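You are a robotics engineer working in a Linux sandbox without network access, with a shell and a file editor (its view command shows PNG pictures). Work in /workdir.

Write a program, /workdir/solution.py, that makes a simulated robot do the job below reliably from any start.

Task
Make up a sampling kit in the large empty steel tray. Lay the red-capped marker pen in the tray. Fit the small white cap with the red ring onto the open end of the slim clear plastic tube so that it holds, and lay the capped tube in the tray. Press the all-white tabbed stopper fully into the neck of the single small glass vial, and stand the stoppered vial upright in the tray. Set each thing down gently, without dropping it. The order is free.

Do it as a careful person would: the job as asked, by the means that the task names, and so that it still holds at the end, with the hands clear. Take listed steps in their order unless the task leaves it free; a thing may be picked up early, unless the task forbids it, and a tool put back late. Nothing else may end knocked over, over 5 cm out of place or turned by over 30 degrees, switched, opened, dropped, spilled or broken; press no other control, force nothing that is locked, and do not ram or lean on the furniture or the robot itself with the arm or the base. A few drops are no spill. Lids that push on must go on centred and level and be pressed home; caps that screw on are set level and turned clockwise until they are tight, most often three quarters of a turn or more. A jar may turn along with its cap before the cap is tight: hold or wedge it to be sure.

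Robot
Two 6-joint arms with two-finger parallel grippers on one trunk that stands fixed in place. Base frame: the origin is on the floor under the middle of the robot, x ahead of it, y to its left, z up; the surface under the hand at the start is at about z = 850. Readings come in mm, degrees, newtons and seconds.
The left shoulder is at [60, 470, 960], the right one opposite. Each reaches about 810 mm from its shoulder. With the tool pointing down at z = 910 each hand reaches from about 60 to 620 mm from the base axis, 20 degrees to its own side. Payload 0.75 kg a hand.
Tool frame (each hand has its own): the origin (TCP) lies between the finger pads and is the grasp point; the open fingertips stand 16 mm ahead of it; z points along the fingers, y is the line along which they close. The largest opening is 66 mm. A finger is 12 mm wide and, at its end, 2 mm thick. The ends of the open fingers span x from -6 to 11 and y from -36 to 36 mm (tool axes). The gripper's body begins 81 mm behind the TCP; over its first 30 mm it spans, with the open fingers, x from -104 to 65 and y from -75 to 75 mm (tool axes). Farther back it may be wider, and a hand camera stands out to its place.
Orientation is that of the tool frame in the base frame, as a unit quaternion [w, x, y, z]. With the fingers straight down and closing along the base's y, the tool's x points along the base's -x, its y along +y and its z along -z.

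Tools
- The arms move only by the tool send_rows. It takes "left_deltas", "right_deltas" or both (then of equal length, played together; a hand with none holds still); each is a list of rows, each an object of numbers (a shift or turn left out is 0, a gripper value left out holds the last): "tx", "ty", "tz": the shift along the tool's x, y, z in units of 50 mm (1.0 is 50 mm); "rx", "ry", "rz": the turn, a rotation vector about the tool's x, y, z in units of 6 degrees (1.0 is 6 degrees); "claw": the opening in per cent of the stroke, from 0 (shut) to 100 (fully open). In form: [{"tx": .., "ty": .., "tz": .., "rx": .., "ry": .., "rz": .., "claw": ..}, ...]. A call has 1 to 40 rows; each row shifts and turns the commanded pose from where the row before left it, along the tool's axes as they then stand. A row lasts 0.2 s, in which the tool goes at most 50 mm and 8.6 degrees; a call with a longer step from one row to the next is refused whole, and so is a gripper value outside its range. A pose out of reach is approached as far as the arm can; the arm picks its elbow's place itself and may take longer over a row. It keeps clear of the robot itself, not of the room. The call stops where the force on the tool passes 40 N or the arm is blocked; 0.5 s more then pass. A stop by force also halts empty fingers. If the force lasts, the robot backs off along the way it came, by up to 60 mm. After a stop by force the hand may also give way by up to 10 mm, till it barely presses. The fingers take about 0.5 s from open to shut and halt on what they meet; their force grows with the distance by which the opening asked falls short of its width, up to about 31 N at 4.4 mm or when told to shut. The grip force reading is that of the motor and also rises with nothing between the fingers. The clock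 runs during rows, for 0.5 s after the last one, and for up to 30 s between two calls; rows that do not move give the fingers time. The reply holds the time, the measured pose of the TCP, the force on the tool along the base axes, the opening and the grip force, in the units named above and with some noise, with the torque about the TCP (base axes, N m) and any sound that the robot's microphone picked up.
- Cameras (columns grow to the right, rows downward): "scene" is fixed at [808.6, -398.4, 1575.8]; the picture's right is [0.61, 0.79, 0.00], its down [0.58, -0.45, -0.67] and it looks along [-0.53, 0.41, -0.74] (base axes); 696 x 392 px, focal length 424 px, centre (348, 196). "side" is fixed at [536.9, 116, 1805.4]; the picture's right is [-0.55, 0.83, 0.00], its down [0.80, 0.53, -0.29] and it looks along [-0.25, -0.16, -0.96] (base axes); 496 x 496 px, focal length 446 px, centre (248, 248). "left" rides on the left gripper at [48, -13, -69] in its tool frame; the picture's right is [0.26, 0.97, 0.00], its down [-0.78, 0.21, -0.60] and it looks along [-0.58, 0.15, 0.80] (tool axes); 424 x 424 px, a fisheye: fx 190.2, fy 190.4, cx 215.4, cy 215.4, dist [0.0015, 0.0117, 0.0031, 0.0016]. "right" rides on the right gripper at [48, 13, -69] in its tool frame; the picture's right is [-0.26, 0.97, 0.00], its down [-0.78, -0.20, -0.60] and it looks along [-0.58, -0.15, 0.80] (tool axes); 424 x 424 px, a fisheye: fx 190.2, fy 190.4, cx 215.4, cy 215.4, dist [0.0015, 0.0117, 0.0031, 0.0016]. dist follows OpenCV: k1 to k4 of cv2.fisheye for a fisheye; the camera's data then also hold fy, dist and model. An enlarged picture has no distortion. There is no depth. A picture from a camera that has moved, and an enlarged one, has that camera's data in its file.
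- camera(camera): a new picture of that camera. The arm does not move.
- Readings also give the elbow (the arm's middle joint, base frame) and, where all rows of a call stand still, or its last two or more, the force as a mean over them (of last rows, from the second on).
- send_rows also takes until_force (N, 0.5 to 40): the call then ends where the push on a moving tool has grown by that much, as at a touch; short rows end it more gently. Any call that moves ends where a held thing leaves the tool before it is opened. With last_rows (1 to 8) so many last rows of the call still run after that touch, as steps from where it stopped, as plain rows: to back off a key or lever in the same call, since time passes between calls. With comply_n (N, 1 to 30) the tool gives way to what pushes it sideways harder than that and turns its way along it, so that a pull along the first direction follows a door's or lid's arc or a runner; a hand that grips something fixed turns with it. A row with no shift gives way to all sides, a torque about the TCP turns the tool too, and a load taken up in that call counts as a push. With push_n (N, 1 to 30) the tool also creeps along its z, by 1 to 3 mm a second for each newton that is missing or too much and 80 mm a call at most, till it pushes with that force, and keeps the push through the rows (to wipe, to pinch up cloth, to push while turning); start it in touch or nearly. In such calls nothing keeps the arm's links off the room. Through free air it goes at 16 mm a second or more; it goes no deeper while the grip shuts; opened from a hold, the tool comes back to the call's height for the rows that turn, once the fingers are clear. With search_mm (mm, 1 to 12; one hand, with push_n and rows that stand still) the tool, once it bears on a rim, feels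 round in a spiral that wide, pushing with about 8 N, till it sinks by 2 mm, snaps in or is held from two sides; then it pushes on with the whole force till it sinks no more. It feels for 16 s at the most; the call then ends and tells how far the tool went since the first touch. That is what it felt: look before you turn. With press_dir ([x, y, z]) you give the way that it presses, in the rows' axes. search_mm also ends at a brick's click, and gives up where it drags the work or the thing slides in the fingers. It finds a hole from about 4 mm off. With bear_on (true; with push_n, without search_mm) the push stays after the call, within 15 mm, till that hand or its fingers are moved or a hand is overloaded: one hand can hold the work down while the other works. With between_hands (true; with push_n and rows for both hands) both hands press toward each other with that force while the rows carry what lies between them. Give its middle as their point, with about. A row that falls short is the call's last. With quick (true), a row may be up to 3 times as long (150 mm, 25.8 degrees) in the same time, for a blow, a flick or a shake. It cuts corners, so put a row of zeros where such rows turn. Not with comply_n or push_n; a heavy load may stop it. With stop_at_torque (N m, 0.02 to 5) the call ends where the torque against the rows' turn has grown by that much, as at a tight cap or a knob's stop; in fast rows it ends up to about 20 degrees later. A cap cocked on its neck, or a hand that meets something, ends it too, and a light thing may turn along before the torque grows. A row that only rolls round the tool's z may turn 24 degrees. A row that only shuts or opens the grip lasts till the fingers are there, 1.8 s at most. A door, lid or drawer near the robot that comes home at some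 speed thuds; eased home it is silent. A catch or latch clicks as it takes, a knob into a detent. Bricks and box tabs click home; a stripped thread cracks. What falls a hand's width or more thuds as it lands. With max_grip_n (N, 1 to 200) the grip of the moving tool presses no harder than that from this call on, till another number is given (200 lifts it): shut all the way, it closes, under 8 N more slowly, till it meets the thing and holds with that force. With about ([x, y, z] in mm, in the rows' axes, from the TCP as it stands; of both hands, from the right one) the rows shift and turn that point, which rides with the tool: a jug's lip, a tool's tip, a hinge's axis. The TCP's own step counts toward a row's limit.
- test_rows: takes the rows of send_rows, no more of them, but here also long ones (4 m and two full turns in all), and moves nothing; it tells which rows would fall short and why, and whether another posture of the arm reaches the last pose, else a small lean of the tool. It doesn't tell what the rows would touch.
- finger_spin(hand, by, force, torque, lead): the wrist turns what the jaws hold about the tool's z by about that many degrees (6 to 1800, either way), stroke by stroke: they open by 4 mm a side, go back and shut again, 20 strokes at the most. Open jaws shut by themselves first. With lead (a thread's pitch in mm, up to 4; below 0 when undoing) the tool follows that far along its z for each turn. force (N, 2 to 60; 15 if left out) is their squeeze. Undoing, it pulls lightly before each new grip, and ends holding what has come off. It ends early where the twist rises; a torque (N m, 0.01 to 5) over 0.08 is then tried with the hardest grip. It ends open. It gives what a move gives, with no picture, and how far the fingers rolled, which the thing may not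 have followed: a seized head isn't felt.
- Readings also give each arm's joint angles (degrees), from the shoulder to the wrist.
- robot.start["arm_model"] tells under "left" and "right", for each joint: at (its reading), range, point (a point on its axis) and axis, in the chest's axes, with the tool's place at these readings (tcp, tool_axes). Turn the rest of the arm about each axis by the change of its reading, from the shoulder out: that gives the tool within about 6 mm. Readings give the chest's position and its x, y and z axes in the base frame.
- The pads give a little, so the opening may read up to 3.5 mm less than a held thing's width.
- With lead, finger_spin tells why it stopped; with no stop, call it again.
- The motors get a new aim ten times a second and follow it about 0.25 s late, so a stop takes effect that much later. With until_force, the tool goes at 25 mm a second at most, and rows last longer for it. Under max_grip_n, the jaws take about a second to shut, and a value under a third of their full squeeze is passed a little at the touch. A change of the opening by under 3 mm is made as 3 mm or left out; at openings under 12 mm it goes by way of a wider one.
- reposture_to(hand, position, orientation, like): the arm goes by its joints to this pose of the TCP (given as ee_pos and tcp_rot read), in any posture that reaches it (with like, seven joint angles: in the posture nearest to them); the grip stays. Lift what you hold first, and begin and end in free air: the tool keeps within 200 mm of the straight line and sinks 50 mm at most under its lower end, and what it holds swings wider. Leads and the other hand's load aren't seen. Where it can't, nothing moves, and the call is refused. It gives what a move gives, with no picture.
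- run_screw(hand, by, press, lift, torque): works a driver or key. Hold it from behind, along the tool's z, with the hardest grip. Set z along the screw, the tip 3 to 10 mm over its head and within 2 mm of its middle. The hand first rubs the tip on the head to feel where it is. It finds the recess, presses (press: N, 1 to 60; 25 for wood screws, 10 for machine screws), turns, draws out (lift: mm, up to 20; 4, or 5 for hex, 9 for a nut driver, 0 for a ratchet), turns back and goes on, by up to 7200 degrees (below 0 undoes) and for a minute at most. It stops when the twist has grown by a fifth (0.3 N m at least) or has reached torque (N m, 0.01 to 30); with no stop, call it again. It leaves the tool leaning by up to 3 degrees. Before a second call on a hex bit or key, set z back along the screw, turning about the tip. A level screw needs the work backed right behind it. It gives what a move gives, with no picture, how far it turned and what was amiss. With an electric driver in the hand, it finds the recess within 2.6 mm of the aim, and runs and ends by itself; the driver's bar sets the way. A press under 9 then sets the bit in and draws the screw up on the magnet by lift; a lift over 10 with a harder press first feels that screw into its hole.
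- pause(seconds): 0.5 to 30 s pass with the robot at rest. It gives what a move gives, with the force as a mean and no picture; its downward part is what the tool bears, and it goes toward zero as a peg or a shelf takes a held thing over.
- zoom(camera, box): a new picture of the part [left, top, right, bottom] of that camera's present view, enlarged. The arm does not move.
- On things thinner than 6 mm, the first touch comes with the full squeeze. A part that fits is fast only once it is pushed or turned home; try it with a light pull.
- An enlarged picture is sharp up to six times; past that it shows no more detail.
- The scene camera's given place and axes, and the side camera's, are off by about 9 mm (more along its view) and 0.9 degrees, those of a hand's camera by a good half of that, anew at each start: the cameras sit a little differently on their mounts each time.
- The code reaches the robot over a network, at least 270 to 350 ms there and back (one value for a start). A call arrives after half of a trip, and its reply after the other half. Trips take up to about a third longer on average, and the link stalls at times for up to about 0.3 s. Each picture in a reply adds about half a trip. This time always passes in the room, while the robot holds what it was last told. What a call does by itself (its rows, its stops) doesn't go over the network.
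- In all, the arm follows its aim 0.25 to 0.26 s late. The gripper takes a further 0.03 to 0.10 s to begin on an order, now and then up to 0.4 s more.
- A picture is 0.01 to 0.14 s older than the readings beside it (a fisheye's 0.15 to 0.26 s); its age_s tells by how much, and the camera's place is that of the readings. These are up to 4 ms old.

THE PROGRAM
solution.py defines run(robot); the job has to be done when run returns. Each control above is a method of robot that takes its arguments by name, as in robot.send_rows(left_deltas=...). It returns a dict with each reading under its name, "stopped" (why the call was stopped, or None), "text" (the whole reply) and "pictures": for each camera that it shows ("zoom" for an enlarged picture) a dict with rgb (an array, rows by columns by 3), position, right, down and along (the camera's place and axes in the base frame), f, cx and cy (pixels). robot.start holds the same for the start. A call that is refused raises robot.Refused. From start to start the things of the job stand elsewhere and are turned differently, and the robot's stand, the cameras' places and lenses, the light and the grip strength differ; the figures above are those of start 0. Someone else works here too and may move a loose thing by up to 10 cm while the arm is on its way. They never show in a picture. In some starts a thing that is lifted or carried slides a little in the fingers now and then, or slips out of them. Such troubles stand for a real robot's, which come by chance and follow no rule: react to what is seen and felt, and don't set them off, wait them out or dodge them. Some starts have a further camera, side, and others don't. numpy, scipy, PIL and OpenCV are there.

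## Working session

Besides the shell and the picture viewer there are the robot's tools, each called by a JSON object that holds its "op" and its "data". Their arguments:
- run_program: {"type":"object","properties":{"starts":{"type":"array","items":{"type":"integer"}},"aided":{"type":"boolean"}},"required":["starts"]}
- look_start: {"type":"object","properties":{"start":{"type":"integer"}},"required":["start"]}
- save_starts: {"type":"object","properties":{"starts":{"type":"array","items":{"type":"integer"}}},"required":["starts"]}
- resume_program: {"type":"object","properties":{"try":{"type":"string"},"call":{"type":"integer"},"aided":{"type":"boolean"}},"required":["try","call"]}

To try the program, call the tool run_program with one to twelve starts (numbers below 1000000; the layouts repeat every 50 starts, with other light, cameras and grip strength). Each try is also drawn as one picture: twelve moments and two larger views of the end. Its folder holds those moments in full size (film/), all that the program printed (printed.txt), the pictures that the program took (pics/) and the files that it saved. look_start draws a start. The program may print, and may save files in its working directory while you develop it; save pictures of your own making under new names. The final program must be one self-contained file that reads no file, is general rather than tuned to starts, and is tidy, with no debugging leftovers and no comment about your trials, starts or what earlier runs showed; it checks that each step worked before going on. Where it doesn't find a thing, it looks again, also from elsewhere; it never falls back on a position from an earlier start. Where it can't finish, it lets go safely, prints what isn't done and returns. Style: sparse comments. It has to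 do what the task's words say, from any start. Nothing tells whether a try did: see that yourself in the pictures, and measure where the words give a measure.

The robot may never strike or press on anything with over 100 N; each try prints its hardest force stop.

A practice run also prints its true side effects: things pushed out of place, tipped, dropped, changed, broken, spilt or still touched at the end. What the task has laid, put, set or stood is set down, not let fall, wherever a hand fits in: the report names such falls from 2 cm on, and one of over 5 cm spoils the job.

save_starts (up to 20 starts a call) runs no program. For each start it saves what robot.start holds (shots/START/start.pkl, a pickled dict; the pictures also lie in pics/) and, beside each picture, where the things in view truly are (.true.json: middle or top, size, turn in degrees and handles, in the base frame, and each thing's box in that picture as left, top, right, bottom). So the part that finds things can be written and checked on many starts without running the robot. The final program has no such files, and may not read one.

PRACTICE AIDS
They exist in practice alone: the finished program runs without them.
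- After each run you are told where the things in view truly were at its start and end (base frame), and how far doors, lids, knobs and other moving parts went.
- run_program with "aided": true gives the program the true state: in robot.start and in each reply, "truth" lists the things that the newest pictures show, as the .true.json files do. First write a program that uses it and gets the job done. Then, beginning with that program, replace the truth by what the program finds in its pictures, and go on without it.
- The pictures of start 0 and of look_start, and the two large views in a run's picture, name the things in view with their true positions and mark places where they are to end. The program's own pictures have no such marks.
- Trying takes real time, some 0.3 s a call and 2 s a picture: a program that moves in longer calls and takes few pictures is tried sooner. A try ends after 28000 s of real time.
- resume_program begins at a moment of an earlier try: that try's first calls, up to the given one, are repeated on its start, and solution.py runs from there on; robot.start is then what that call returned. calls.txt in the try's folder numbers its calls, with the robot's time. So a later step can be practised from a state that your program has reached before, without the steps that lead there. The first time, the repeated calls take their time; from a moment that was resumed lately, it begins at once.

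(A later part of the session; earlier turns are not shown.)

View /workdir/v/scenes0.png

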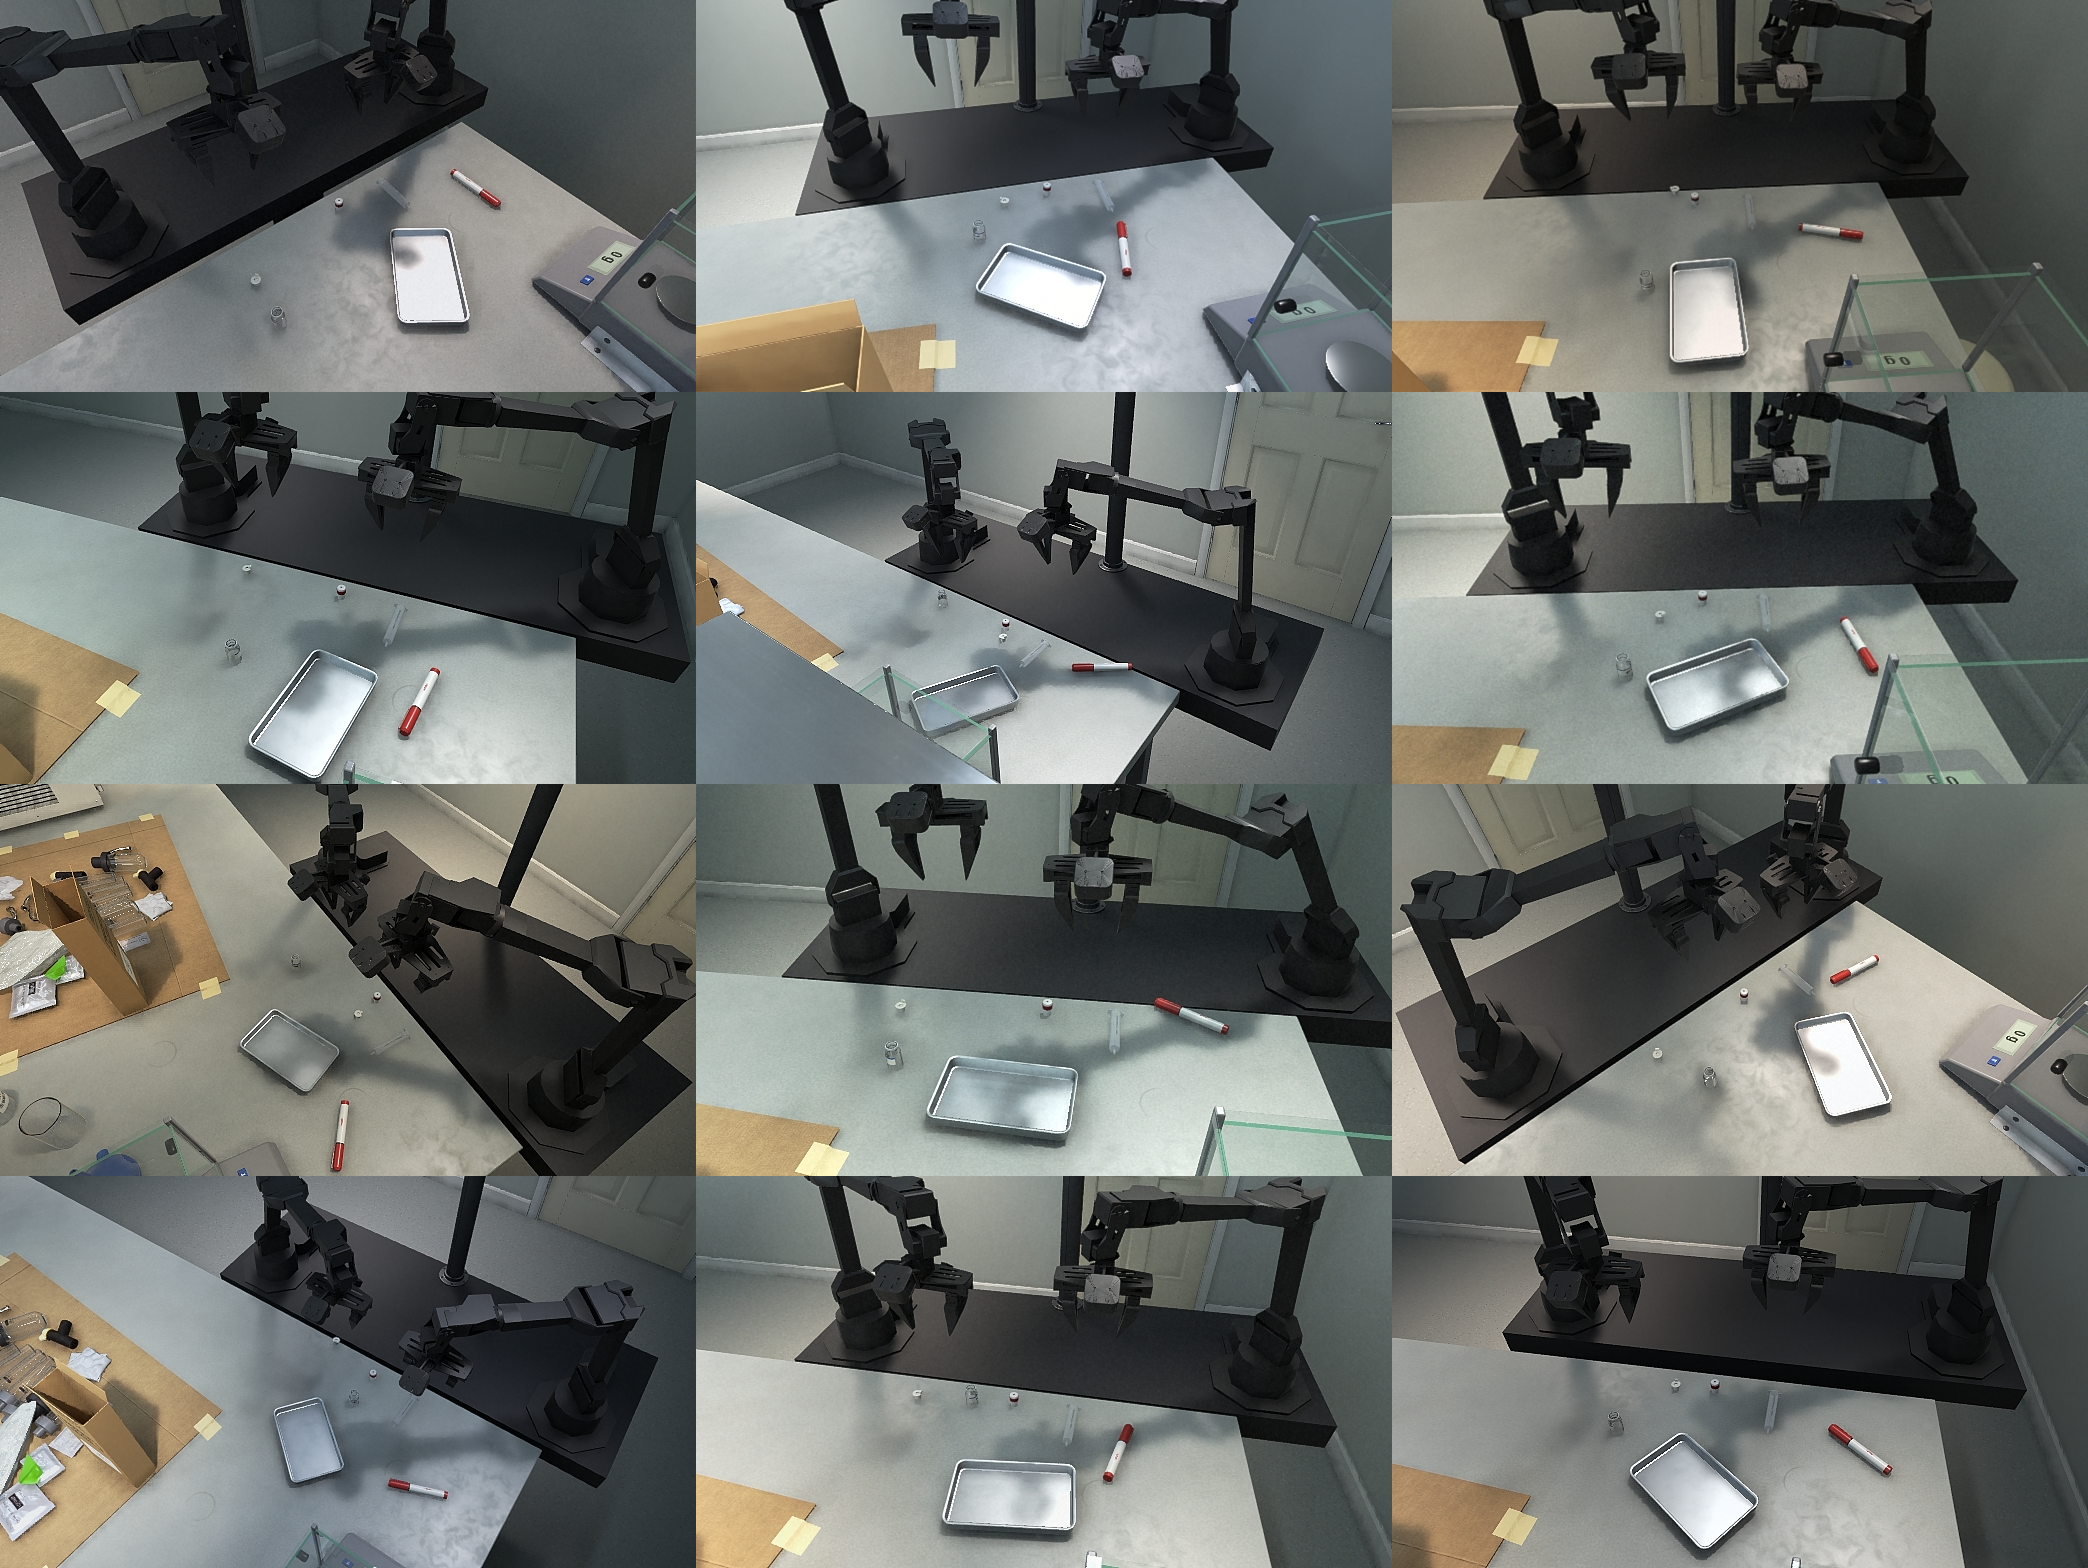

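View /workdir/v/scenes1.png

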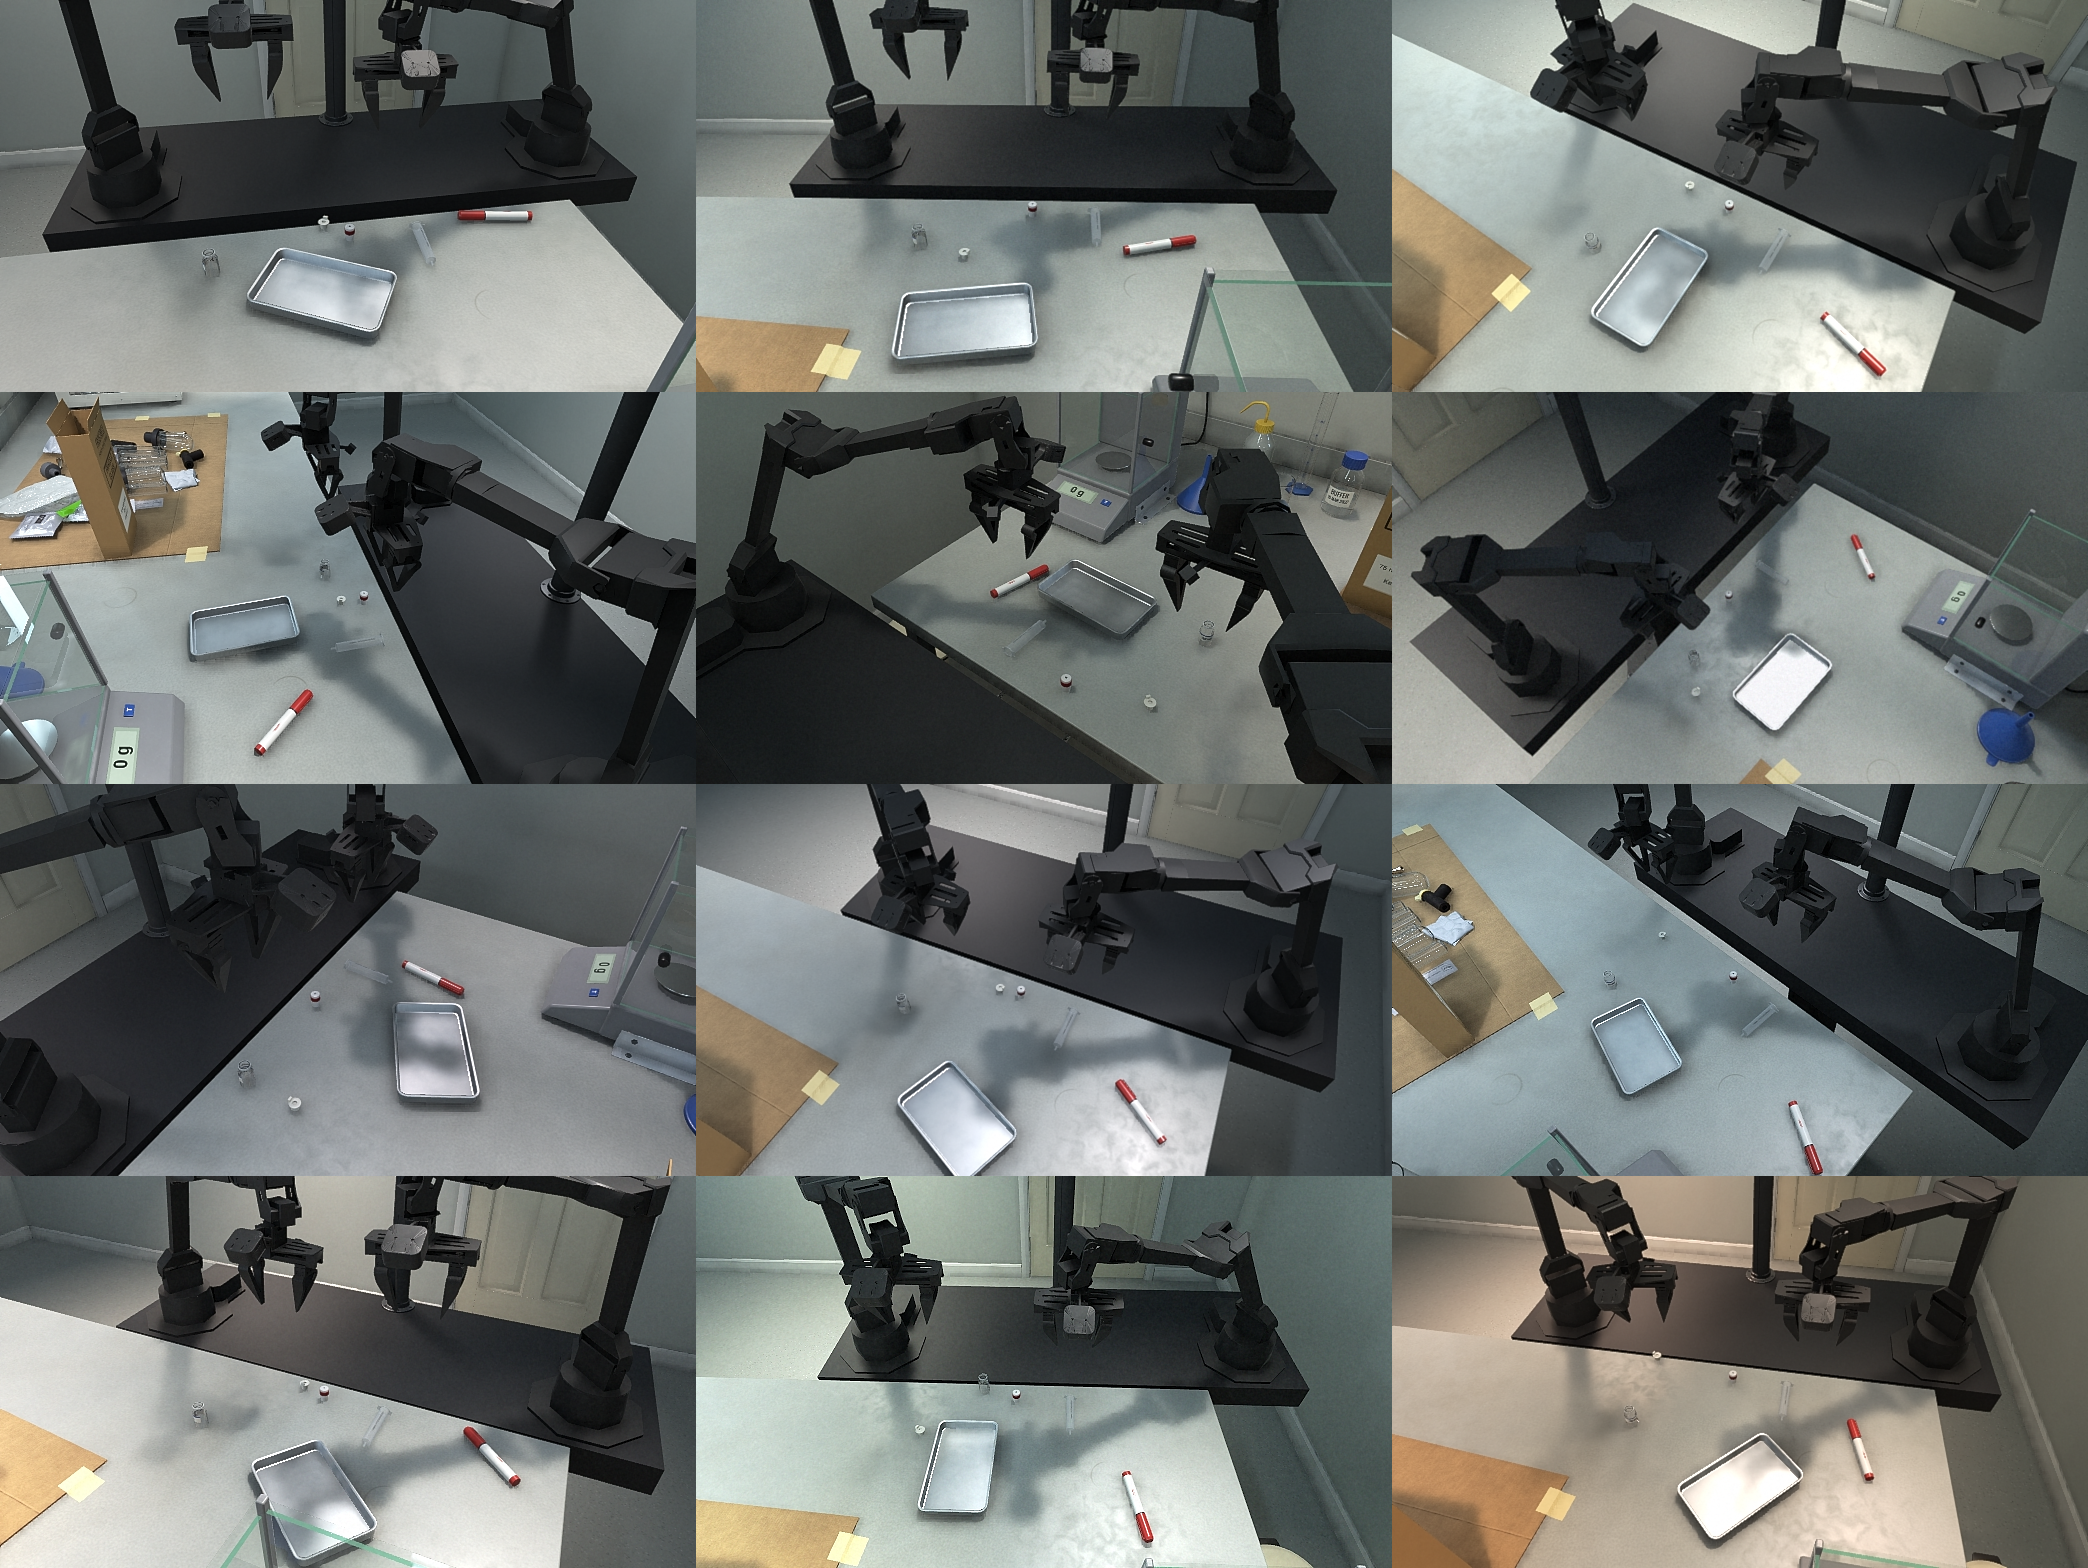

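```bash
cd /workdir; cat > tools/base.py <<'E'
import numpy as np, cv2, pickle, json
from scipy.spatial.transform import Rotation as Rot

def quat_to_R(q): return Rot.from_quat([q[1],q[2],q[3],q[0]]).as_matrix()
def project(pic,P):
    P=np.atleast_2d(np.asarray(P,float))-pic['position']
    x,y,z=P@pic['right'],P@pic['down'],P@pic['along']
    if pic.get('model')=='fisheye':
        r=np.hypot(x,y)+1e-9; t=np.arctan2(r,z); k=pic['dist']
        td=t*(1+k[0]*t**2+k[1]*t**4+k[2]*t**6+k[3]*t**8)
        return np.c_[pic['cx']+pic['f']*td*x/r,pic['cy']+pic['fy']*td*y/r]
    return np.c_[pic['cx']+pic['f']*x/z,pic['cy']+pic['f']*y/z]
DOWN=np.diag([-1.,1,-1])
def Rz(d): return Rot.from_euler('z',d,degrees=True).as_matrix()
def Ry(d): return Rot.from_euler('y',d,degrees=True).as_matrix()
def Rx(d): return Rot.from_euler('x',d,degrees=True).as_matrix()
def rows_between(p0,R0,p1,R1,step=25,ang=5,claw=None):
    rv=Rot.from_matrix(R0.T@R1).as_rotvec(degrees=True)
    n=int(max(1,np.ceil(np.linalg.norm(p1-p0)/step),np.ceil(np.linalg.norm(rv)/ang)))
    rows=[];R=R0
    for i in range(n):
        d=R.T@(p1-p0)/n/50; r=rv/n/6
        row=dict(tx=d[0],ty=d[1],tz=d[2],rx=r[0],ry=r[1],rz=r[2])
        row={k:float(v) for k,v in row.items()}
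        if claw is not None: row['claw']=claw
        rows.append(row); R=R@Rot.from_rotvec(rv/n,degrees=True).as_matrix()
    return rows
E
cat tools/base.py > solution.py; cat >> solution.py <<'E'

def run(robot):
    s=robot.start
    print(s.keys()); print(s['truth'])
    T={t['name']:t for t in s['truth'] if 'centre' in t} if isinstance(s['truth'],list) else s['truth']
    for n in ['plastic reservoir tube','red-ringed cap','white tabbed stopper','empty glass vial']:
        u,v=project(s['pictures']['scene'],T[n]['centre'])[0]
        w=40 if 'tube' in n else 20
        r=robot.zoom(camera='scene',box=[int(u-w),int(v-w),int(u+w),int(v+w)])
        z=r['pictures']['zoom']; print(n,{k:(v if k!='rgb' else v.shape) for k,v in z.items()})
    print(r['text'])
    cmd={h:(np.array(s[h+'_ee_pos']),quat_to_R(s[h+'_tcp_rot'])) for h in('left','right')}
    def go(h,p,R,**k):
        p=np.array(p,float)
        rows=rows_between(*cmd[h],p,R,**k)
        r=robot.send_rows(**{h+'_deltas':rows}); cmd[h]=(p,R)
        Rm=quat_to_R(r[h+'_tcp_rot'])
        print(h,'goal',p,'err',np.round(np.array(r[h+'_ee_pos'])-p,1),np.round(Rot.from_matrix(Rm@R.T).as_rotvec(degrees=True),1),r[h+'_force'],r['stopped'],list(r['pictures']),r['t'])
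        return r
    c=np.array(T['red-ringed cap']['centre'])
    t=np.array(T['plastic reservoir tube']['centre'])
    r=go('left',t+[0,0,100],DOWN); print(r['text'])
    r=go('left',t+[-30,0,60],DOWN)
    r=robot.camera(camera='left'); print(r['text'])
    r=robot.zoom(camera='left',box=[110,60,320,270])
    r=go('left',t+[0,100,200],DOWN)
    for n in ['red-ringed cap','white tabbed stopper','empty glass vial']:
        c=np.array(T[n]['centre'])
        r=go('right',c+[0,0,150],DOWN)
        r=go('right',c+[5,0,55],DOWN)
        r=robot.camera(camera='right')
        u,v=project(r['pictures']['right'],c)[0]
        r=robot.zoom(camera='right',box=[int(u-45),int(v-45),int(u+45),int(v+45)])
        z=r['pictures']['zoom']; print(n,{k:(v if k!='rgb' else v.shape) for k,v in z.items()})
        r=go('right',c+[0,0,150],DOWN)
E
```

```text
(no output)
```

{"op": "run_program", "data": {"starts": [1], "aided": true}}

```text
start 1: the program ran to its end; ended at 29 s after 24 calls; force stops 0; side effects: none; picture: runs/003_start1/film.png
truly, at the start (base frame, mm): marker pen middle [455.0, 56.0, 859.0], turned 164.0 degrees; steel instrument tray top [512.0, -124.0, 851.0], turned 54.0 degrees; plastic reservoir tube middle [298.0, 72.0, 859.0], turned -91.0 degrees; white tabbed stopper middle [267.0, -150.0, 860.0], turned 154.0 degrees; vial neck top [361.0, -216.0, 882.0], turned 41.0 degrees; empty glass vial middle [361.0, -216.0, 872.0], turned 41.0 degrees; red-ringed cap middle [250.0, -50.0, 864.0], turned -90.0 degrees; steel instrument tray middle [512.0, -124.0, 861.0], turned 54.0 degrees
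truly, at the end (base frame, mm): marker pen middle [455.0, 56.0, 859.0], turned 164.0 degrees; steel instrument tray top [512.0, -124.0, 851.0], turned 54.0 degrees; plastic reservoir tube middle [298.0, 72.0, 859.0], turned -91.0 degrees; white tabbed stopper middle [267.0, -150.0, 860.0], turned 154.0 degrees; vial neck top [361.0, -216.0, 882.0], turned 41.0 degrees; empty glass vial middle [361.0, -216.0, 872.0], turned 41.0 degrees; steel instrument tray middle [512.0, -124.0, 861.0], turned 54.0 degrees; red-ringed cap middle [250.0, -50.0, 864.0], turned -90.0 degrees; lab balance tare button middle [691.0, 170.0, 911.0], slid to -0.0 (shut 0.0, open 2.0)
truly, parts that move: lab balance tare button slides from 0 (shut) to 2 (open) mm: -0 at the start, -0 to -0 on the way, -0 at the end
t: [0.32, 0.3, -0.02]
left_width: 66.0
left_grip_force: 0.1
left_joint angles: [59.2, 23.6, 0.0, 78.3, 0.1, 79.5, 59.1]
left_elbow: [148.9, 320.0, 1211.1]
right_ee_pos: [274.0, -224.0, 1161.2]
right_tcp_rot: [-0.004, -0.001, 1.0, -0.003]
right_force: [2.2, 1.5, 3.4]
right_moment: [-0.21, 0.16, 0.01]
right_width: 66.0
right_grip_force: 0.1
right_joint angles: [48.9, -2.9, 0.0, 73.7, 0.2, 109.7, 48.8]
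right_elbow: [88.8, -437.0, 1263.0]
left joints allow a turn about the tool's z of: [230.0, -110.0]
chest position: [-0.0, 0.2, 959.9]
chest axes: [[1.0, 0.0, 0.0], [0.0, 1.0, 0.0], [0.0, 0.0, 1.0]]
left goal [268.  72. 919.] err [ 1.8  1.4 -8. ] [1.3 0.7 0.3] [9.6, -17.4, -1.0] None [] 5.2
taken
left goal [ 298.  172. 1059.] err [-1.2  0.3 -8.1] [1.  0.7 0.3] [-0.2, -0.7, -8.1] None [] 8.6
right goal [ 250.  -50. 1014.] err [ 1.6 -3.1  0.5] [-0.5  0.1 -0.1] [-7.0, -17.0, -4.9] None [] 11.4
right goal [255. -50. 919.] err [1.2 3.1 5.3] [ 0.3 -0.2 -0.1] [0.0, 2.6, 6.1] None [] 13.1
red-ringed cap {'position': array([208.4, -33.8, 992.5]), 'right': array([0.2599, 0.9656, 0.0104]), 'down': array([ 0.7722, -0.2142,  0.5982]), 'along': array([ 0.5798, -0.1474, -0.8013]), 'f': 767.2, 'cx': 256.8, 'cy': 482.2, 'age_s': 0.205, 'rgb': (424, 424, 3)}
right goal [ 250.  -50. 1014.] err [  0.    3.  -17.9] [-2.1  0.9 -0.1] [0.7, 1.0, -8.7] None [] 15.8
right goal [ 267. -150. 1010.] err [-0.1  5.7 -9.3] [-1.3  0.7 -0.1] [9.6, 15.9, 3.4] None [] 17.6
right goal [ 272. -150.  915.] err [-0.6  0.8  5.7] [ 0.5 -0.3 -0.1] [0.3, 0.9, 5.4] None [] 19.3
white tabbed stopper {'position': array([ 223.4, -136.5,  989.1]), 'right': array([0.259 , 0.9658, 0.0108]), 'down': array([ 0.7715, -0.2136,  0.5993]), 'along': array([ 0.5811, -0.1468, -0.8004]), 'f': 773.7, 'cx': 237.7, 'cy': 478.6, 'age_s': 0.186, 'rgb': (424, 424, 3)}
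right goal [ 267. -150. 1010.] err [ -1.   -2.  -12.8] [-1.6  0.9 -0.1] [1.7, 1.2, -8.2] None [] 22.1
right goal [ 361. -216. 1022.] err [-4.3 -0.1  1.6] [0.1 0.  0. ] [-12.3, -9.5, -6.8] None [] 24.0
right goal [ 366. -216.  927.] err [-0.2  1.1  6.6] [ 0.5 -0.3  0. ] [1.1, 1.6, 6.3] None [] 25.8
empty glass vial {'position': array([ 317.6, -202.2, 1002.2]), 'right': array([0.2586, 0.966 , 0.0107]), 'down': array([ 0.7713, -0.2131,  0.5998]), 'along': array([ 0.5816, -0.1468, -0.8001]), 'f': 770.9, 'cx': 237.6, 'cy': 482.5, 'age_s': 0.199, 'rgb': (424, 424, 3)}
right goal [ 361. -216. 1022.] err [  1.3  -1.6 -14.1] [-1.   1.4 -0.1] [1.5, 0.4, -8.0] None [] 28.7
```

```bash
cd /workdir; ls runs/003_start1 runs/003_start1/*; head -c 5000 runs/003_start1/printed.txt; cat runs/003_start1/calls.txt | cut -c1-200 | head -30
```

```text
runs/003_start1/calls.txt
runs/003_start1/film.png
runs/003_start1/printed.txt
runs/003_start1/solution.py

runs/003_start1:
calls.txt
film
film.png
pics
printed.txt
solution.py

runs/003_start1/film:
00_0s.png
01_0s.png
02_5s.png
03_5s.png
04_11s.png
05_11s.png
06_18s.png
07_18s.png
08_24s.png
09_24s.png
10_29s.png
11_29s.png

runs/003_start1/pics:
000_left.json
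000_left.png
000_right.json
000_right.png
000_scene.json
000_scene.png
000_side.json
000_side.png
001_zoom.json
001_zoom.png
002_zoom.json
002_zoom.png
003_zoom.json
003_zoom.png
004_zoom.json
004_zoom.png
008_left.json
008_left.png
009_zoom.json
009_zoom.png
014_right.json
014_right.png
015_zoom.json
015_zoom.png
020_right.json
020_right.png
021_zoom.json
021_zoom.png
026_right.json
026_right.png
027_zoom.json
027_zoom.png
dict_keys(['stopped', 'text', 't', 'left_ee_pos', 'left_tcp_rot', 'left_force', 'left_moment', 'left_width', 'left_grip_force', 'left_joint angles', 'left_elbow', 'right_ee_pos', 'right_tcp_rot', 'right_force', 'right_moment', 'right_width', 'right_grip_force', 'right_joint angles', 'right_elbow', 'chest position', 'chest axes', 'truth', 'pictures', 'arm_model'])
[{'name': 'marker pen', 'centre': [455.0, 56.0, 859.0], 'size': [135.0, 20.0, 18.0], 'yaw': 164.0, 'tilt': 0, 'foot_top_z': [850.0, 868.0]}, {'name': 'steel instrument tray', 'top': [512.0, -124.0, 851.0], 'size': [196.0, 116.0], 'yaw': 54.0}, {'name': 'plastic reservoir tube', 'centre': [298.0, 72.0, 859.0], 'size': [29.0, 21.0, 104.0], 'yaw': -91.0, 'tilt': 89, 'foot_top_z': [845.0, 874.0]}, {'name': 'white tabbed stopper', 'centre': [267.0, -150.0, 860.0], 'size': [20.0, 20.0, 20.0], 'yaw': 154.0, 'tilt': 0, 'foot_top_z': [850.0, 870.0]}, {'name': 'vial neck', 'top': [361.0, -216.0, 882.0], 'size': [14.0, 14.0], 'yaw': 41.0}, {'name': 'empty glass vial', 'centre': [361.0, -216.0, 872.0], 'size': [24.0, 24.0, 45.0], 'yaw': 41.0, 'tilt': 0, 'foot_top_z': [850.0, 895.0]}, {'name': 'red-ringed cap', 'centre': [250.0, -50.0, 864.0], 'size': [18.0, 18.0, 28.0], 'yaw': -90.0, 'tilt': 0, 'foot_top_z': [850.0, 878.0]}, {'name': 'steel instrument tray', 'centre': [512.0, -124.0, 861.0], 'size': [207.0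, 127.0, 22.0], 'yaw': 54.0, 'tilt': 0, 'foot_top_z': [850.0, 872.0]}]
plastic reservoir tube {'position': array([ 997. , -231.3, 1475.6]), 'right': array([0.2409, 0.9706, 0.    ]), 'down': array([ 0.6138, -0.1523, -0.7746]), 'along': array([-0.7518,  0.1866, -0.6325]), 'f': 2116.3, 'cx': 78.5, 'cy': 191.1, 'age_s': 0.072, 'rgb': (392, 696, 3)}
red-ringed cap {'position': array([ 997. , -231.3, 1475.6]), 'right': array([0.2409, 0.9706, 0.    ]), 'down': array([ 0.6138, -0.1523, -0.7746]), 'along': array([-0.7518,  0.1866, -0.6325]), 'f': 4232.6, 'cx': 367.6, 'cy': 254.8, 'age_s': 0.07, 'rgb': (392, 696, 3)}
white tabbed stopper {'position': array([ 997. , -231.3, 1475.6]), 'right': array([0.2409, 0.9706, 0.    ]), 'down': array([ 0.6138, -0.1523, -0.7746]), 'along': array([-0.7518,  0.1866, -0.6325]), 'f': 4232.6, 'cx': 779.2, 'cy': 127.4, 'age_s': 0.072, 'rgb': (392, 696, 3)}
empty glass vial {'position': array([ 997. , -231.3, 1475.6]), 'right': array([0.2409, 0.9706, 0.    ]), 'down': array([ 0.6138, -0.1523, -0.7746]), 'along': array([-0.7518,  0.1866, -0.6325]), 'f': 4232.6, 'cx': 1034.0, 'cy': -166.6, 'age_s': 0.06, 'rgb': (392, 696, 3)}
9.80 times; it has an f, cx and cy of its own
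left goal [298.  72. 959.] err [-1.  -0.6 -9.2] [ 1.1  0.7 -0.1] [10.4, -18.4, 0.6] None [] 3.9
t: 3.9
left_ee_pos: [297.0, 71.4, 949.8]
left_tcp_rot: [-0.006, 0.001, 1.0, 0.01]
left_force: [10.4, -18.4, 0.6]
left_moment: [0.32, 0.3, -0.02]
left_width: 66.0
left_grip_force: 0.1
left_joint angles: [59.2, 23.6, 0.0, 78.3, 0.1, 79.5, 59.1]
left_elbow: [148.9, 320.0, 1211.1]
right_ee_pos: [274.0, -224.0, 1161.2]
right_tcp_rot: [-0.004, -0.001, 1.0, -0.003]
right_force: [2.2, 1.5, 3.4]
right_moment: [-0.21, 0.16, 0.01]
right_width: 66.0
right_grip_force: 0.1
right_joint angles: [48.9, -2.9, 0.0, 73.7, 0.2, 109.7, 48.8]
right_elbow: [88.8, -437.0, 1263.0]
left joints allow a turn about the tool's z of: [230.0, -110.0]
chest position: [-0.0, 0.2, 959.9]
chest axes: [[1.0, 0.0, 0.0], [0.0, 1.0, 0.0], [0.0, 0.0, 1.0]]
left goal [268.  72. 919.] err [ 1.8  1.4 -8. ] [1.3 0.7 0.3] [9.6, -17.4, -1.0] None [] 5.2
taken
left goal [ 298.  172. 1059.] err [-1.2  0.3 -8.1] [1.  0.7 0.3] [-0.2, -0.7, -8.1] None [] 8.6
right goal [ 250.  -50. 1014.] err [ 1.6 -3.1  0.5] [-0.5  0.1 -0.1] [-7.0, -17.0, -4.9] None [] 11.4
right goal [255. -50. 919.] err [1.2 3.1 5.3] [ 0.3 -0.2 -0.1] [0.0, 2.6, 6.1] None [] 13.1
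red-ringed cap {'position': array([208.4, -33.8, 992.5]), 'right': array([0.2599, 0.9656, 0.0104]), 'down': array([ 0.7722, -0.2142,  0.5982]), 'along': array([ 0.5798, -0.1474, -0.8013]), 'f': 767.2, 'cx': 256.8, 'cy': 482.2, 'age_s': 0.205, 'rgb': (424, 424, 3)}
right goal [ 250.  -50. 1014.] err [  0.    3.  -17.9] [-2.1  0.9 -0.1] [0.7, 1.0, -8.7] None [] 15.8
right goal [ 267. -150. 1010.] err [-0.1  5.7 -9.3] [-1.3  0.7 -0.1] [9.6, 15.9, 3.4] None [] 17.6
right goal [ 272. -150.  915.] err [-0.6  0.8  5.7] [ 0.5 -0.3 -0.1] [0.3, 0.9, 5.4] None [] 19.3
white tabbed stopper {'position': array([ 223.4, -136.5,  989.1]), 'right': array([0.259 , 0.9658, 0.0108]), 'down': array([ 0.7715, -0.2136,  0.5993]), 'along': array([ 0.5811, -0.1468, -0.8004]), 'f': 773.7, 'cx': 237.7, 'cy': 478.6, 'age_s': 0.186, 'rgb': (424, 424, 3)}
right goal [ 267. -150. 1010.] err [ -1.   -2.  -12.8] [-1.6  0.9 -0.1] [1.7, 1.2, -8.2] None [] 22.1
right goal [ 361. -216. 1022.] err [-4.3 -0.1  1.6] [0.1 0.  0. ] [-12.3, -9.5, -6.8] None [] 24.0
right goal [ 366. -216.  927.] err [-0.2  1.1  6.6] [ 0.5 -0.3  0. ] [1.1, 1.6, 6.3] None [] 25.8
empty glass vial {'position': array([ 317.6, -202.2, 1002.2]), 'right'1 0.2 s zoom
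2 0.8 s zoom
3 1.4 s zoom
4 1.9 s zoom
5 3.9 s send_rows
6 5.2 s send_rows
7 5.6 s camera
8 6.1 s zoom
9 8.6 s send_rows
10 11.4 s send_rows
11 13.1 s send_rows
12 13.5 s camera
13 14.0 s zoom
14 15.8 s send_rows
15 17.6 s send_rows
16 19.3 s send_rows
17 19.6 s camera
18 20.2 s zoom
19 22.1 s send_rows
20 24.0 s send_rows
21 25.8 s send_rows
22 26.2 s camera
23 26.8 s zoom
24 28.7 s send_rows
```

```bash
cd /workdir; cat > tools/mont.py <<'E'
import sys,cv2,numpy as np
def mont(ims,cols,out,size=None,labels=None):
    if size: ims=[cv2.resize(i,(int(i.shape[1]*size/i.shape[0]),size),interpolation=cv2.INTER_AREA if size<i.shape[0] else cv2.INTER_CUBIC) for i in ims]
    h=max(i.shape[0] for i in ims);w=max(i.shape[1] for i in ims)
    rows=(len(ims)+cols-1)//cols
    M=np.zeros((rows*h,cols*w,3),np.uint8)
    for k,i in enumerate(ims):
        if i.ndim==2: i=np.dstack([i]*3)
        M[k//cols*h:k//cols*h+i.shape[0],k%cols*w:k%cols*w+i.shape[1]]=i
        if labels: cv2.putText(M,str(labels[k]),(k%cols*w+3,k//cols*h+14),0,0.45,(0,255,255),1)
    cv2.imwrite(out,M)
if __name__=='__main__':
    out,cols,size=sys.argv[1],int(sys.argv[2]),int(sys.argv[3])
    fs=sys.argv[4:]
    mont([cv2.imread(f) for f in fs],cols,out,size or None,[f.split('/')[-1][:-4] for f in fs])
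E
P=runs/003_start1/pics; python3 tools/mont.py v/a.png 2 0 $P/00[1-4]_zoom.png; python3 tools/mont.py v/b.png 4 0 $P/008_left.png $P/014_right.png $P/020_right.png $P/026_right.png $P/009_zoom.png $P/015_zoom.png $P/021_zoom.png $P/027_zoom.png
```

```text
(no output)
```

View /workdir/v/a.png

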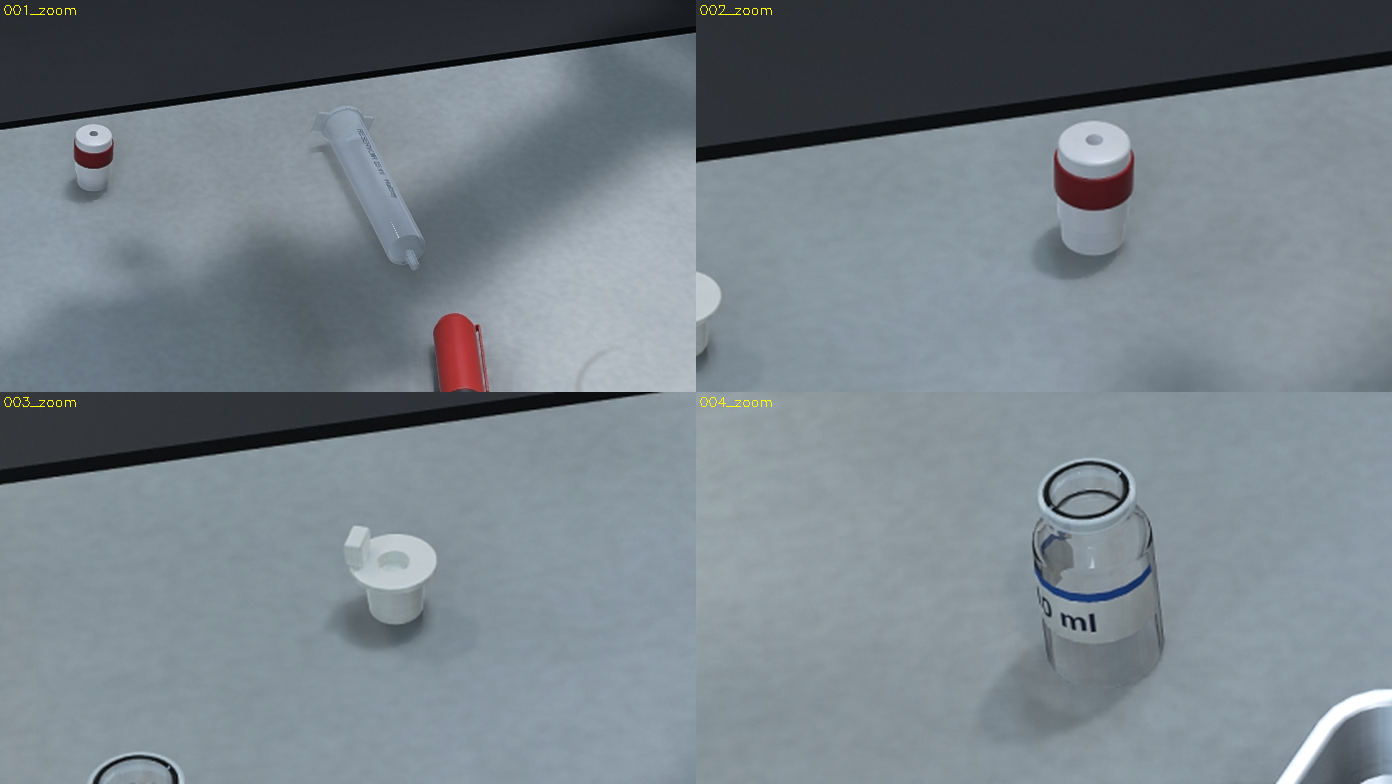

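View /workdir/v/b.png

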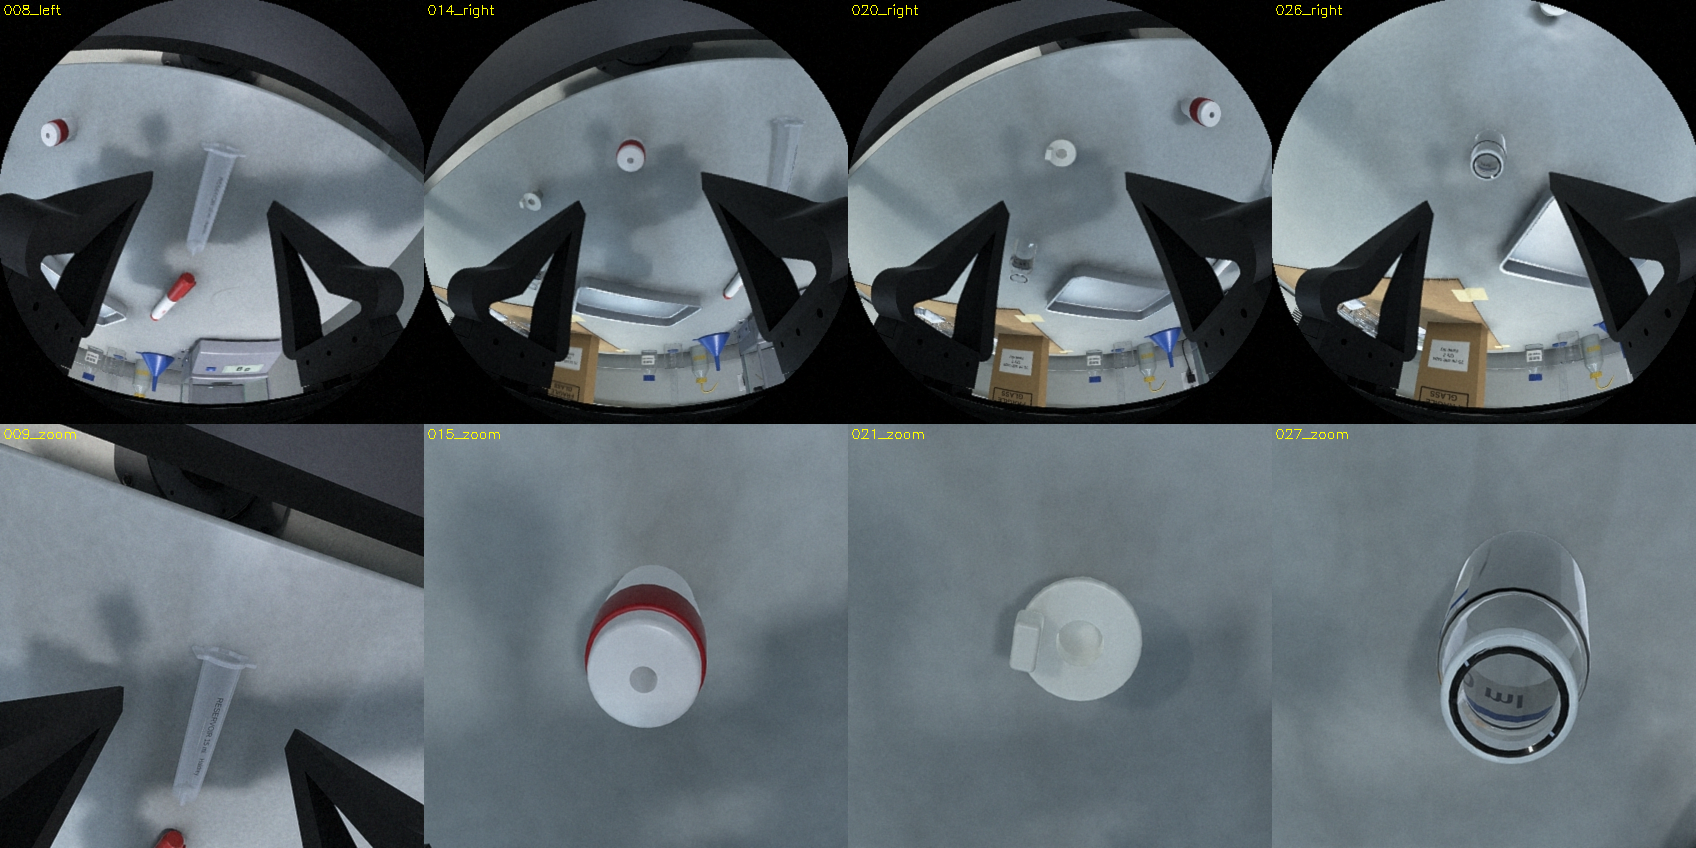

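```bash
cd /workdir; cat > tools/logw.py <<'E'

class Log:
    def __init__(s,robot):
        s.r=robot; s.start=robot.start; s.Refused=robot.Refused; s.log=[]; s.tag=None
        s.add('start',{},robot.start)
    def add(s,n,k,r):
        d={a:b for a,b in r.items() if a!='pictures'}
        d['pics']={c:{a:b for a,b in p.items() if a!='rgb'} for c,p in r.get('pictures',{}).items()}
        s.log.append((n,k,d,s.tag))
    def __getattr__(s,n):
        def f(**k):
            r=getattr(s.r,n)(**k); s.add(n,k,r); return r
        return f
    def save(s): pickle.dump(s.log,open('log.pkl','wb'))
E
cat tools/base.py tools/logw.py > solution.py; cat >> solution.py <<'E'

def run(robot):
    robot=Log(robot)
    s=robot.start
    cmd={h:(np.array(s[h+'_ee_pos']),quat_to_R(s[h+'_tcp_rot'])) for h in('left','right')}
    def go(h,p,R,still=0,**k):
        p=np.array(p,float)
        rows=rows_between(*cmd[h],p,R,**k)+[{}]*still
        robot.tag=(h,p,R)
        r=robot.send_rows(**{h+'_deltas':rows}); cmd[h]=(p,R)
        return r
    try:
        go('left',[280,300,1100],DOWN)
        h='right'
        p=np.array([350,-150,980.])
        go(h,p,DOWN)
        for i in range(3): r=robot.pause(seconds=1)
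        print(r['text'])
        for ax in range(3):
            for d in [2]*10+[-2]*20+[2]*10:
                p=p.copy(); p[ax]+=d
                go(h,p,DOWN,still=2)
        rng=np.random.default_rng(0)
        for i in range(40):
            p=np.array([rng.uniform(250,520),rng.uniform(-300,50),rng.uniform(960,1050)])
            R=Rz(rng.uniform(-40,60))@DOWN
            go(h,p,R,still=2,step=[10,25,45][i%3] if i else 25)
        r=robot.reposture_to(hand=h,position=[350,-150,980],orientation=[0,0,1,0]); print(r['text'])
        r=robot.reposture_to(hand=h,position=[352,-150,980],orientation=[0,0,1,0]); print(r['text'])
        print(robot.test_rows(right_deltas=[{'tx':-1}]*10)['text'])
    finally: robot.save()
E
```

```text
(no output)
```

{"op": "run_program", "data": {"starts": [1]}}

```text
start 1: the program ran to its end; ended at 335 s after 168 calls; force stops 0; side effects: none; picture: runs/004_start1/film.png
truly, at the start (base frame, mm): marker pen middle [455.0, 56.0, 859.0], turned 164.0 degrees; steel instrument tray top [512.0, -124.0, 851.0], turned 54.0 degrees; plastic reservoir tube middle [298.0, 72.0, 859.0], turned -91.0 degrees; white tabbed stopper middle [267.0, -150.0, 860.0], turned 154.0 degrees; vial neck top [361.0, -216.0, 882.0], turned 41.0 degrees; empty glass vial middle [361.0, -216.0, 872.0], turned 41.0 degrees; red-ringed cap middle [250.0, -50.0, 864.0], turned -90.0 degrees; steel instrument tray middle [512.0, -124.0, 861.0], turned 54.0 degrees
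truly, at the end (base frame, mm): marker pen middle [455.0, 56.0, 859.0], turned 164.0 degrees; steel instrument tray top [512.0, -124.0, 851.0], turned 54.0 degrees; plastic reservoir tube middle [298.0, 72.0, 859.0], turned -91.0 degrees; white tabbed stopper middle [267.0, -150.0, 860.0], turned 154.0 degrees; vial neck top [346.0, -270.0, 882.0], turned 43.0 degrees; empty glass vial middle [346.0, -270.0, 872.0], turned 43.0 degrees; red-ringed cap middle [250.0, -50.0, 864.0], turned -90.0 degrees; steel instrument tray middle [512.0, -124.0, 861.0], turned 54.0 degrees
truly, parts that move: front carton flap turns from 0 (shut) to 180 (open) degrees: 104 at the start, 104 to 104 on the way, 104 at the end; lab balance tare button slides from 0 (shut) to 2 (open) mm: -0 at the start, -0 to -0 on the way, -0 at the end; lab balance side door slides from 0 (shut) to 108 (open) mm: 0 at the start, 0 to 0 on the way, 0 at the end
t: 11.2
left_ee_pos: [282.6, 300.1, 1097.7]
left_tcp_rot: [-0.003, -0.003, 1.0, -0.003]
left_force: [6.5, -5.6, 2.0]
left_mean force: [6.71, -5.87, 2.16]
left_moment: [-0.09, -0.27, 0.06]
left_width: 66.0
left_grip_force: 0.0
left_joint angles: [37.1, -14.6, 0.0, 98.4, 0.4, 96.3, 37.4]
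left_elbow: [46.2, 481.2, 1264.9]
right_ee_pos: [349.4, -151.6, 985.4]
right_tcp_rot: [0.004, -0.001, 1.0, 0.004]
right_force: [-2.4, -1.1, 3.7]
right_mean force: [-1.77, -1.43, 3.66]
right_moment: [-0.12, 0.22, -0.02]
right_width: 66.0
right_grip_force: 0.0
right_joint angles: [47.7, 14.5, 0.0, 85.2, 0.1, 79.7, 47.6]
right_elbow: [149.0, -372.0, 1235.9]
chest position: [-0.0, 0.2, 959.9]
chest axes: [[1.0, 0.0, 0.0], [0.0, 1.0, 0.0], [0.0, 0.0, 1.0]]
t: 333.1
left_ee_pos: [280.2, 302.2, 1100.8]
left_tcp_rot: [0.0, -0.003, 1.0, -0.006]
left_force: [0.8, -0.7, 0.2]
left_moment: [0.03, -0.04, 0.01]
left_width: 66.0
left_grip_force: 0.0
left_joint angles: [37.0, -15.4, 0.0, 98.6, 0.5, 96.5, 37.3]
left_elbow: [41.9, 483.1, 1264.8]
right_ee_pos: [348.4, -153.8, 974.9]
right_tcp_rot: [-0.004, 0.004, 1.0, -0.002]
right_force: [-11.7, -12.5, -3.7]
right_moment: [0.21, -0.12, -0.03]
right_width: 66.0
right_grip_force: 0.0
right_joint angles: [47.6, 15.1, 0.0, 86.3, 0.2, 79.2, 47.9]
right_elbow: [151.9, -370.0, 1234.1]
chest position: [-0.0, 0.2, 959.9]
chest axes: [[1.0, 0.0, 0.0], [0.0, 1.0, 0.0], [0.0, 0.0, 1.0]]
t: 334.3
left_ee_pos: [280.2, 302.2, 1100.8]
left_tcp_rot: [0.0, -0.003, 1.0, -0.006]
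left_force: [-0.7, 0.3, -1.1]
left_moment: [0.0, 0.02, -0.04]
left_width: 66.0
left_grip_force: 0.1
left_joint angles: [37.0, -15.4, 0.0, 98.6, 0.5, 96.5, 37.3]
left_elbow: [41.9, 483.1, 1264.8]
right_ee_pos: [349.4, -151.9, 974.8]
right_tcp_rot: [-0.004, 0.001, 1.0, -0.002]
right_force: [-12.5, -12.8, -4.6]
right_moment: [0.29, -0.22, -0.06]
right_width: 66.0
right_grip_force: 0.1
right_joint angles: [47.7, 15.5, 0.0, 85.8, 0.2, 79.2, 47.7]
right_elbow: [152.9, -367.9, 1233.1]
chest position: [-0.0, 0.2, 959.9]
chest axes: [[1.0, 0.0, 0.0], [0.0, 1.0, 0.0], [0.0, 0.0, 1.0]]
right hand would fall short: row 4, 5, 6, 7, 8, 9, 10 (row 4: the arm is stretched; short by 25.0 mm and 0.0 degrees; no clear posture reaches the last pose from here)
```

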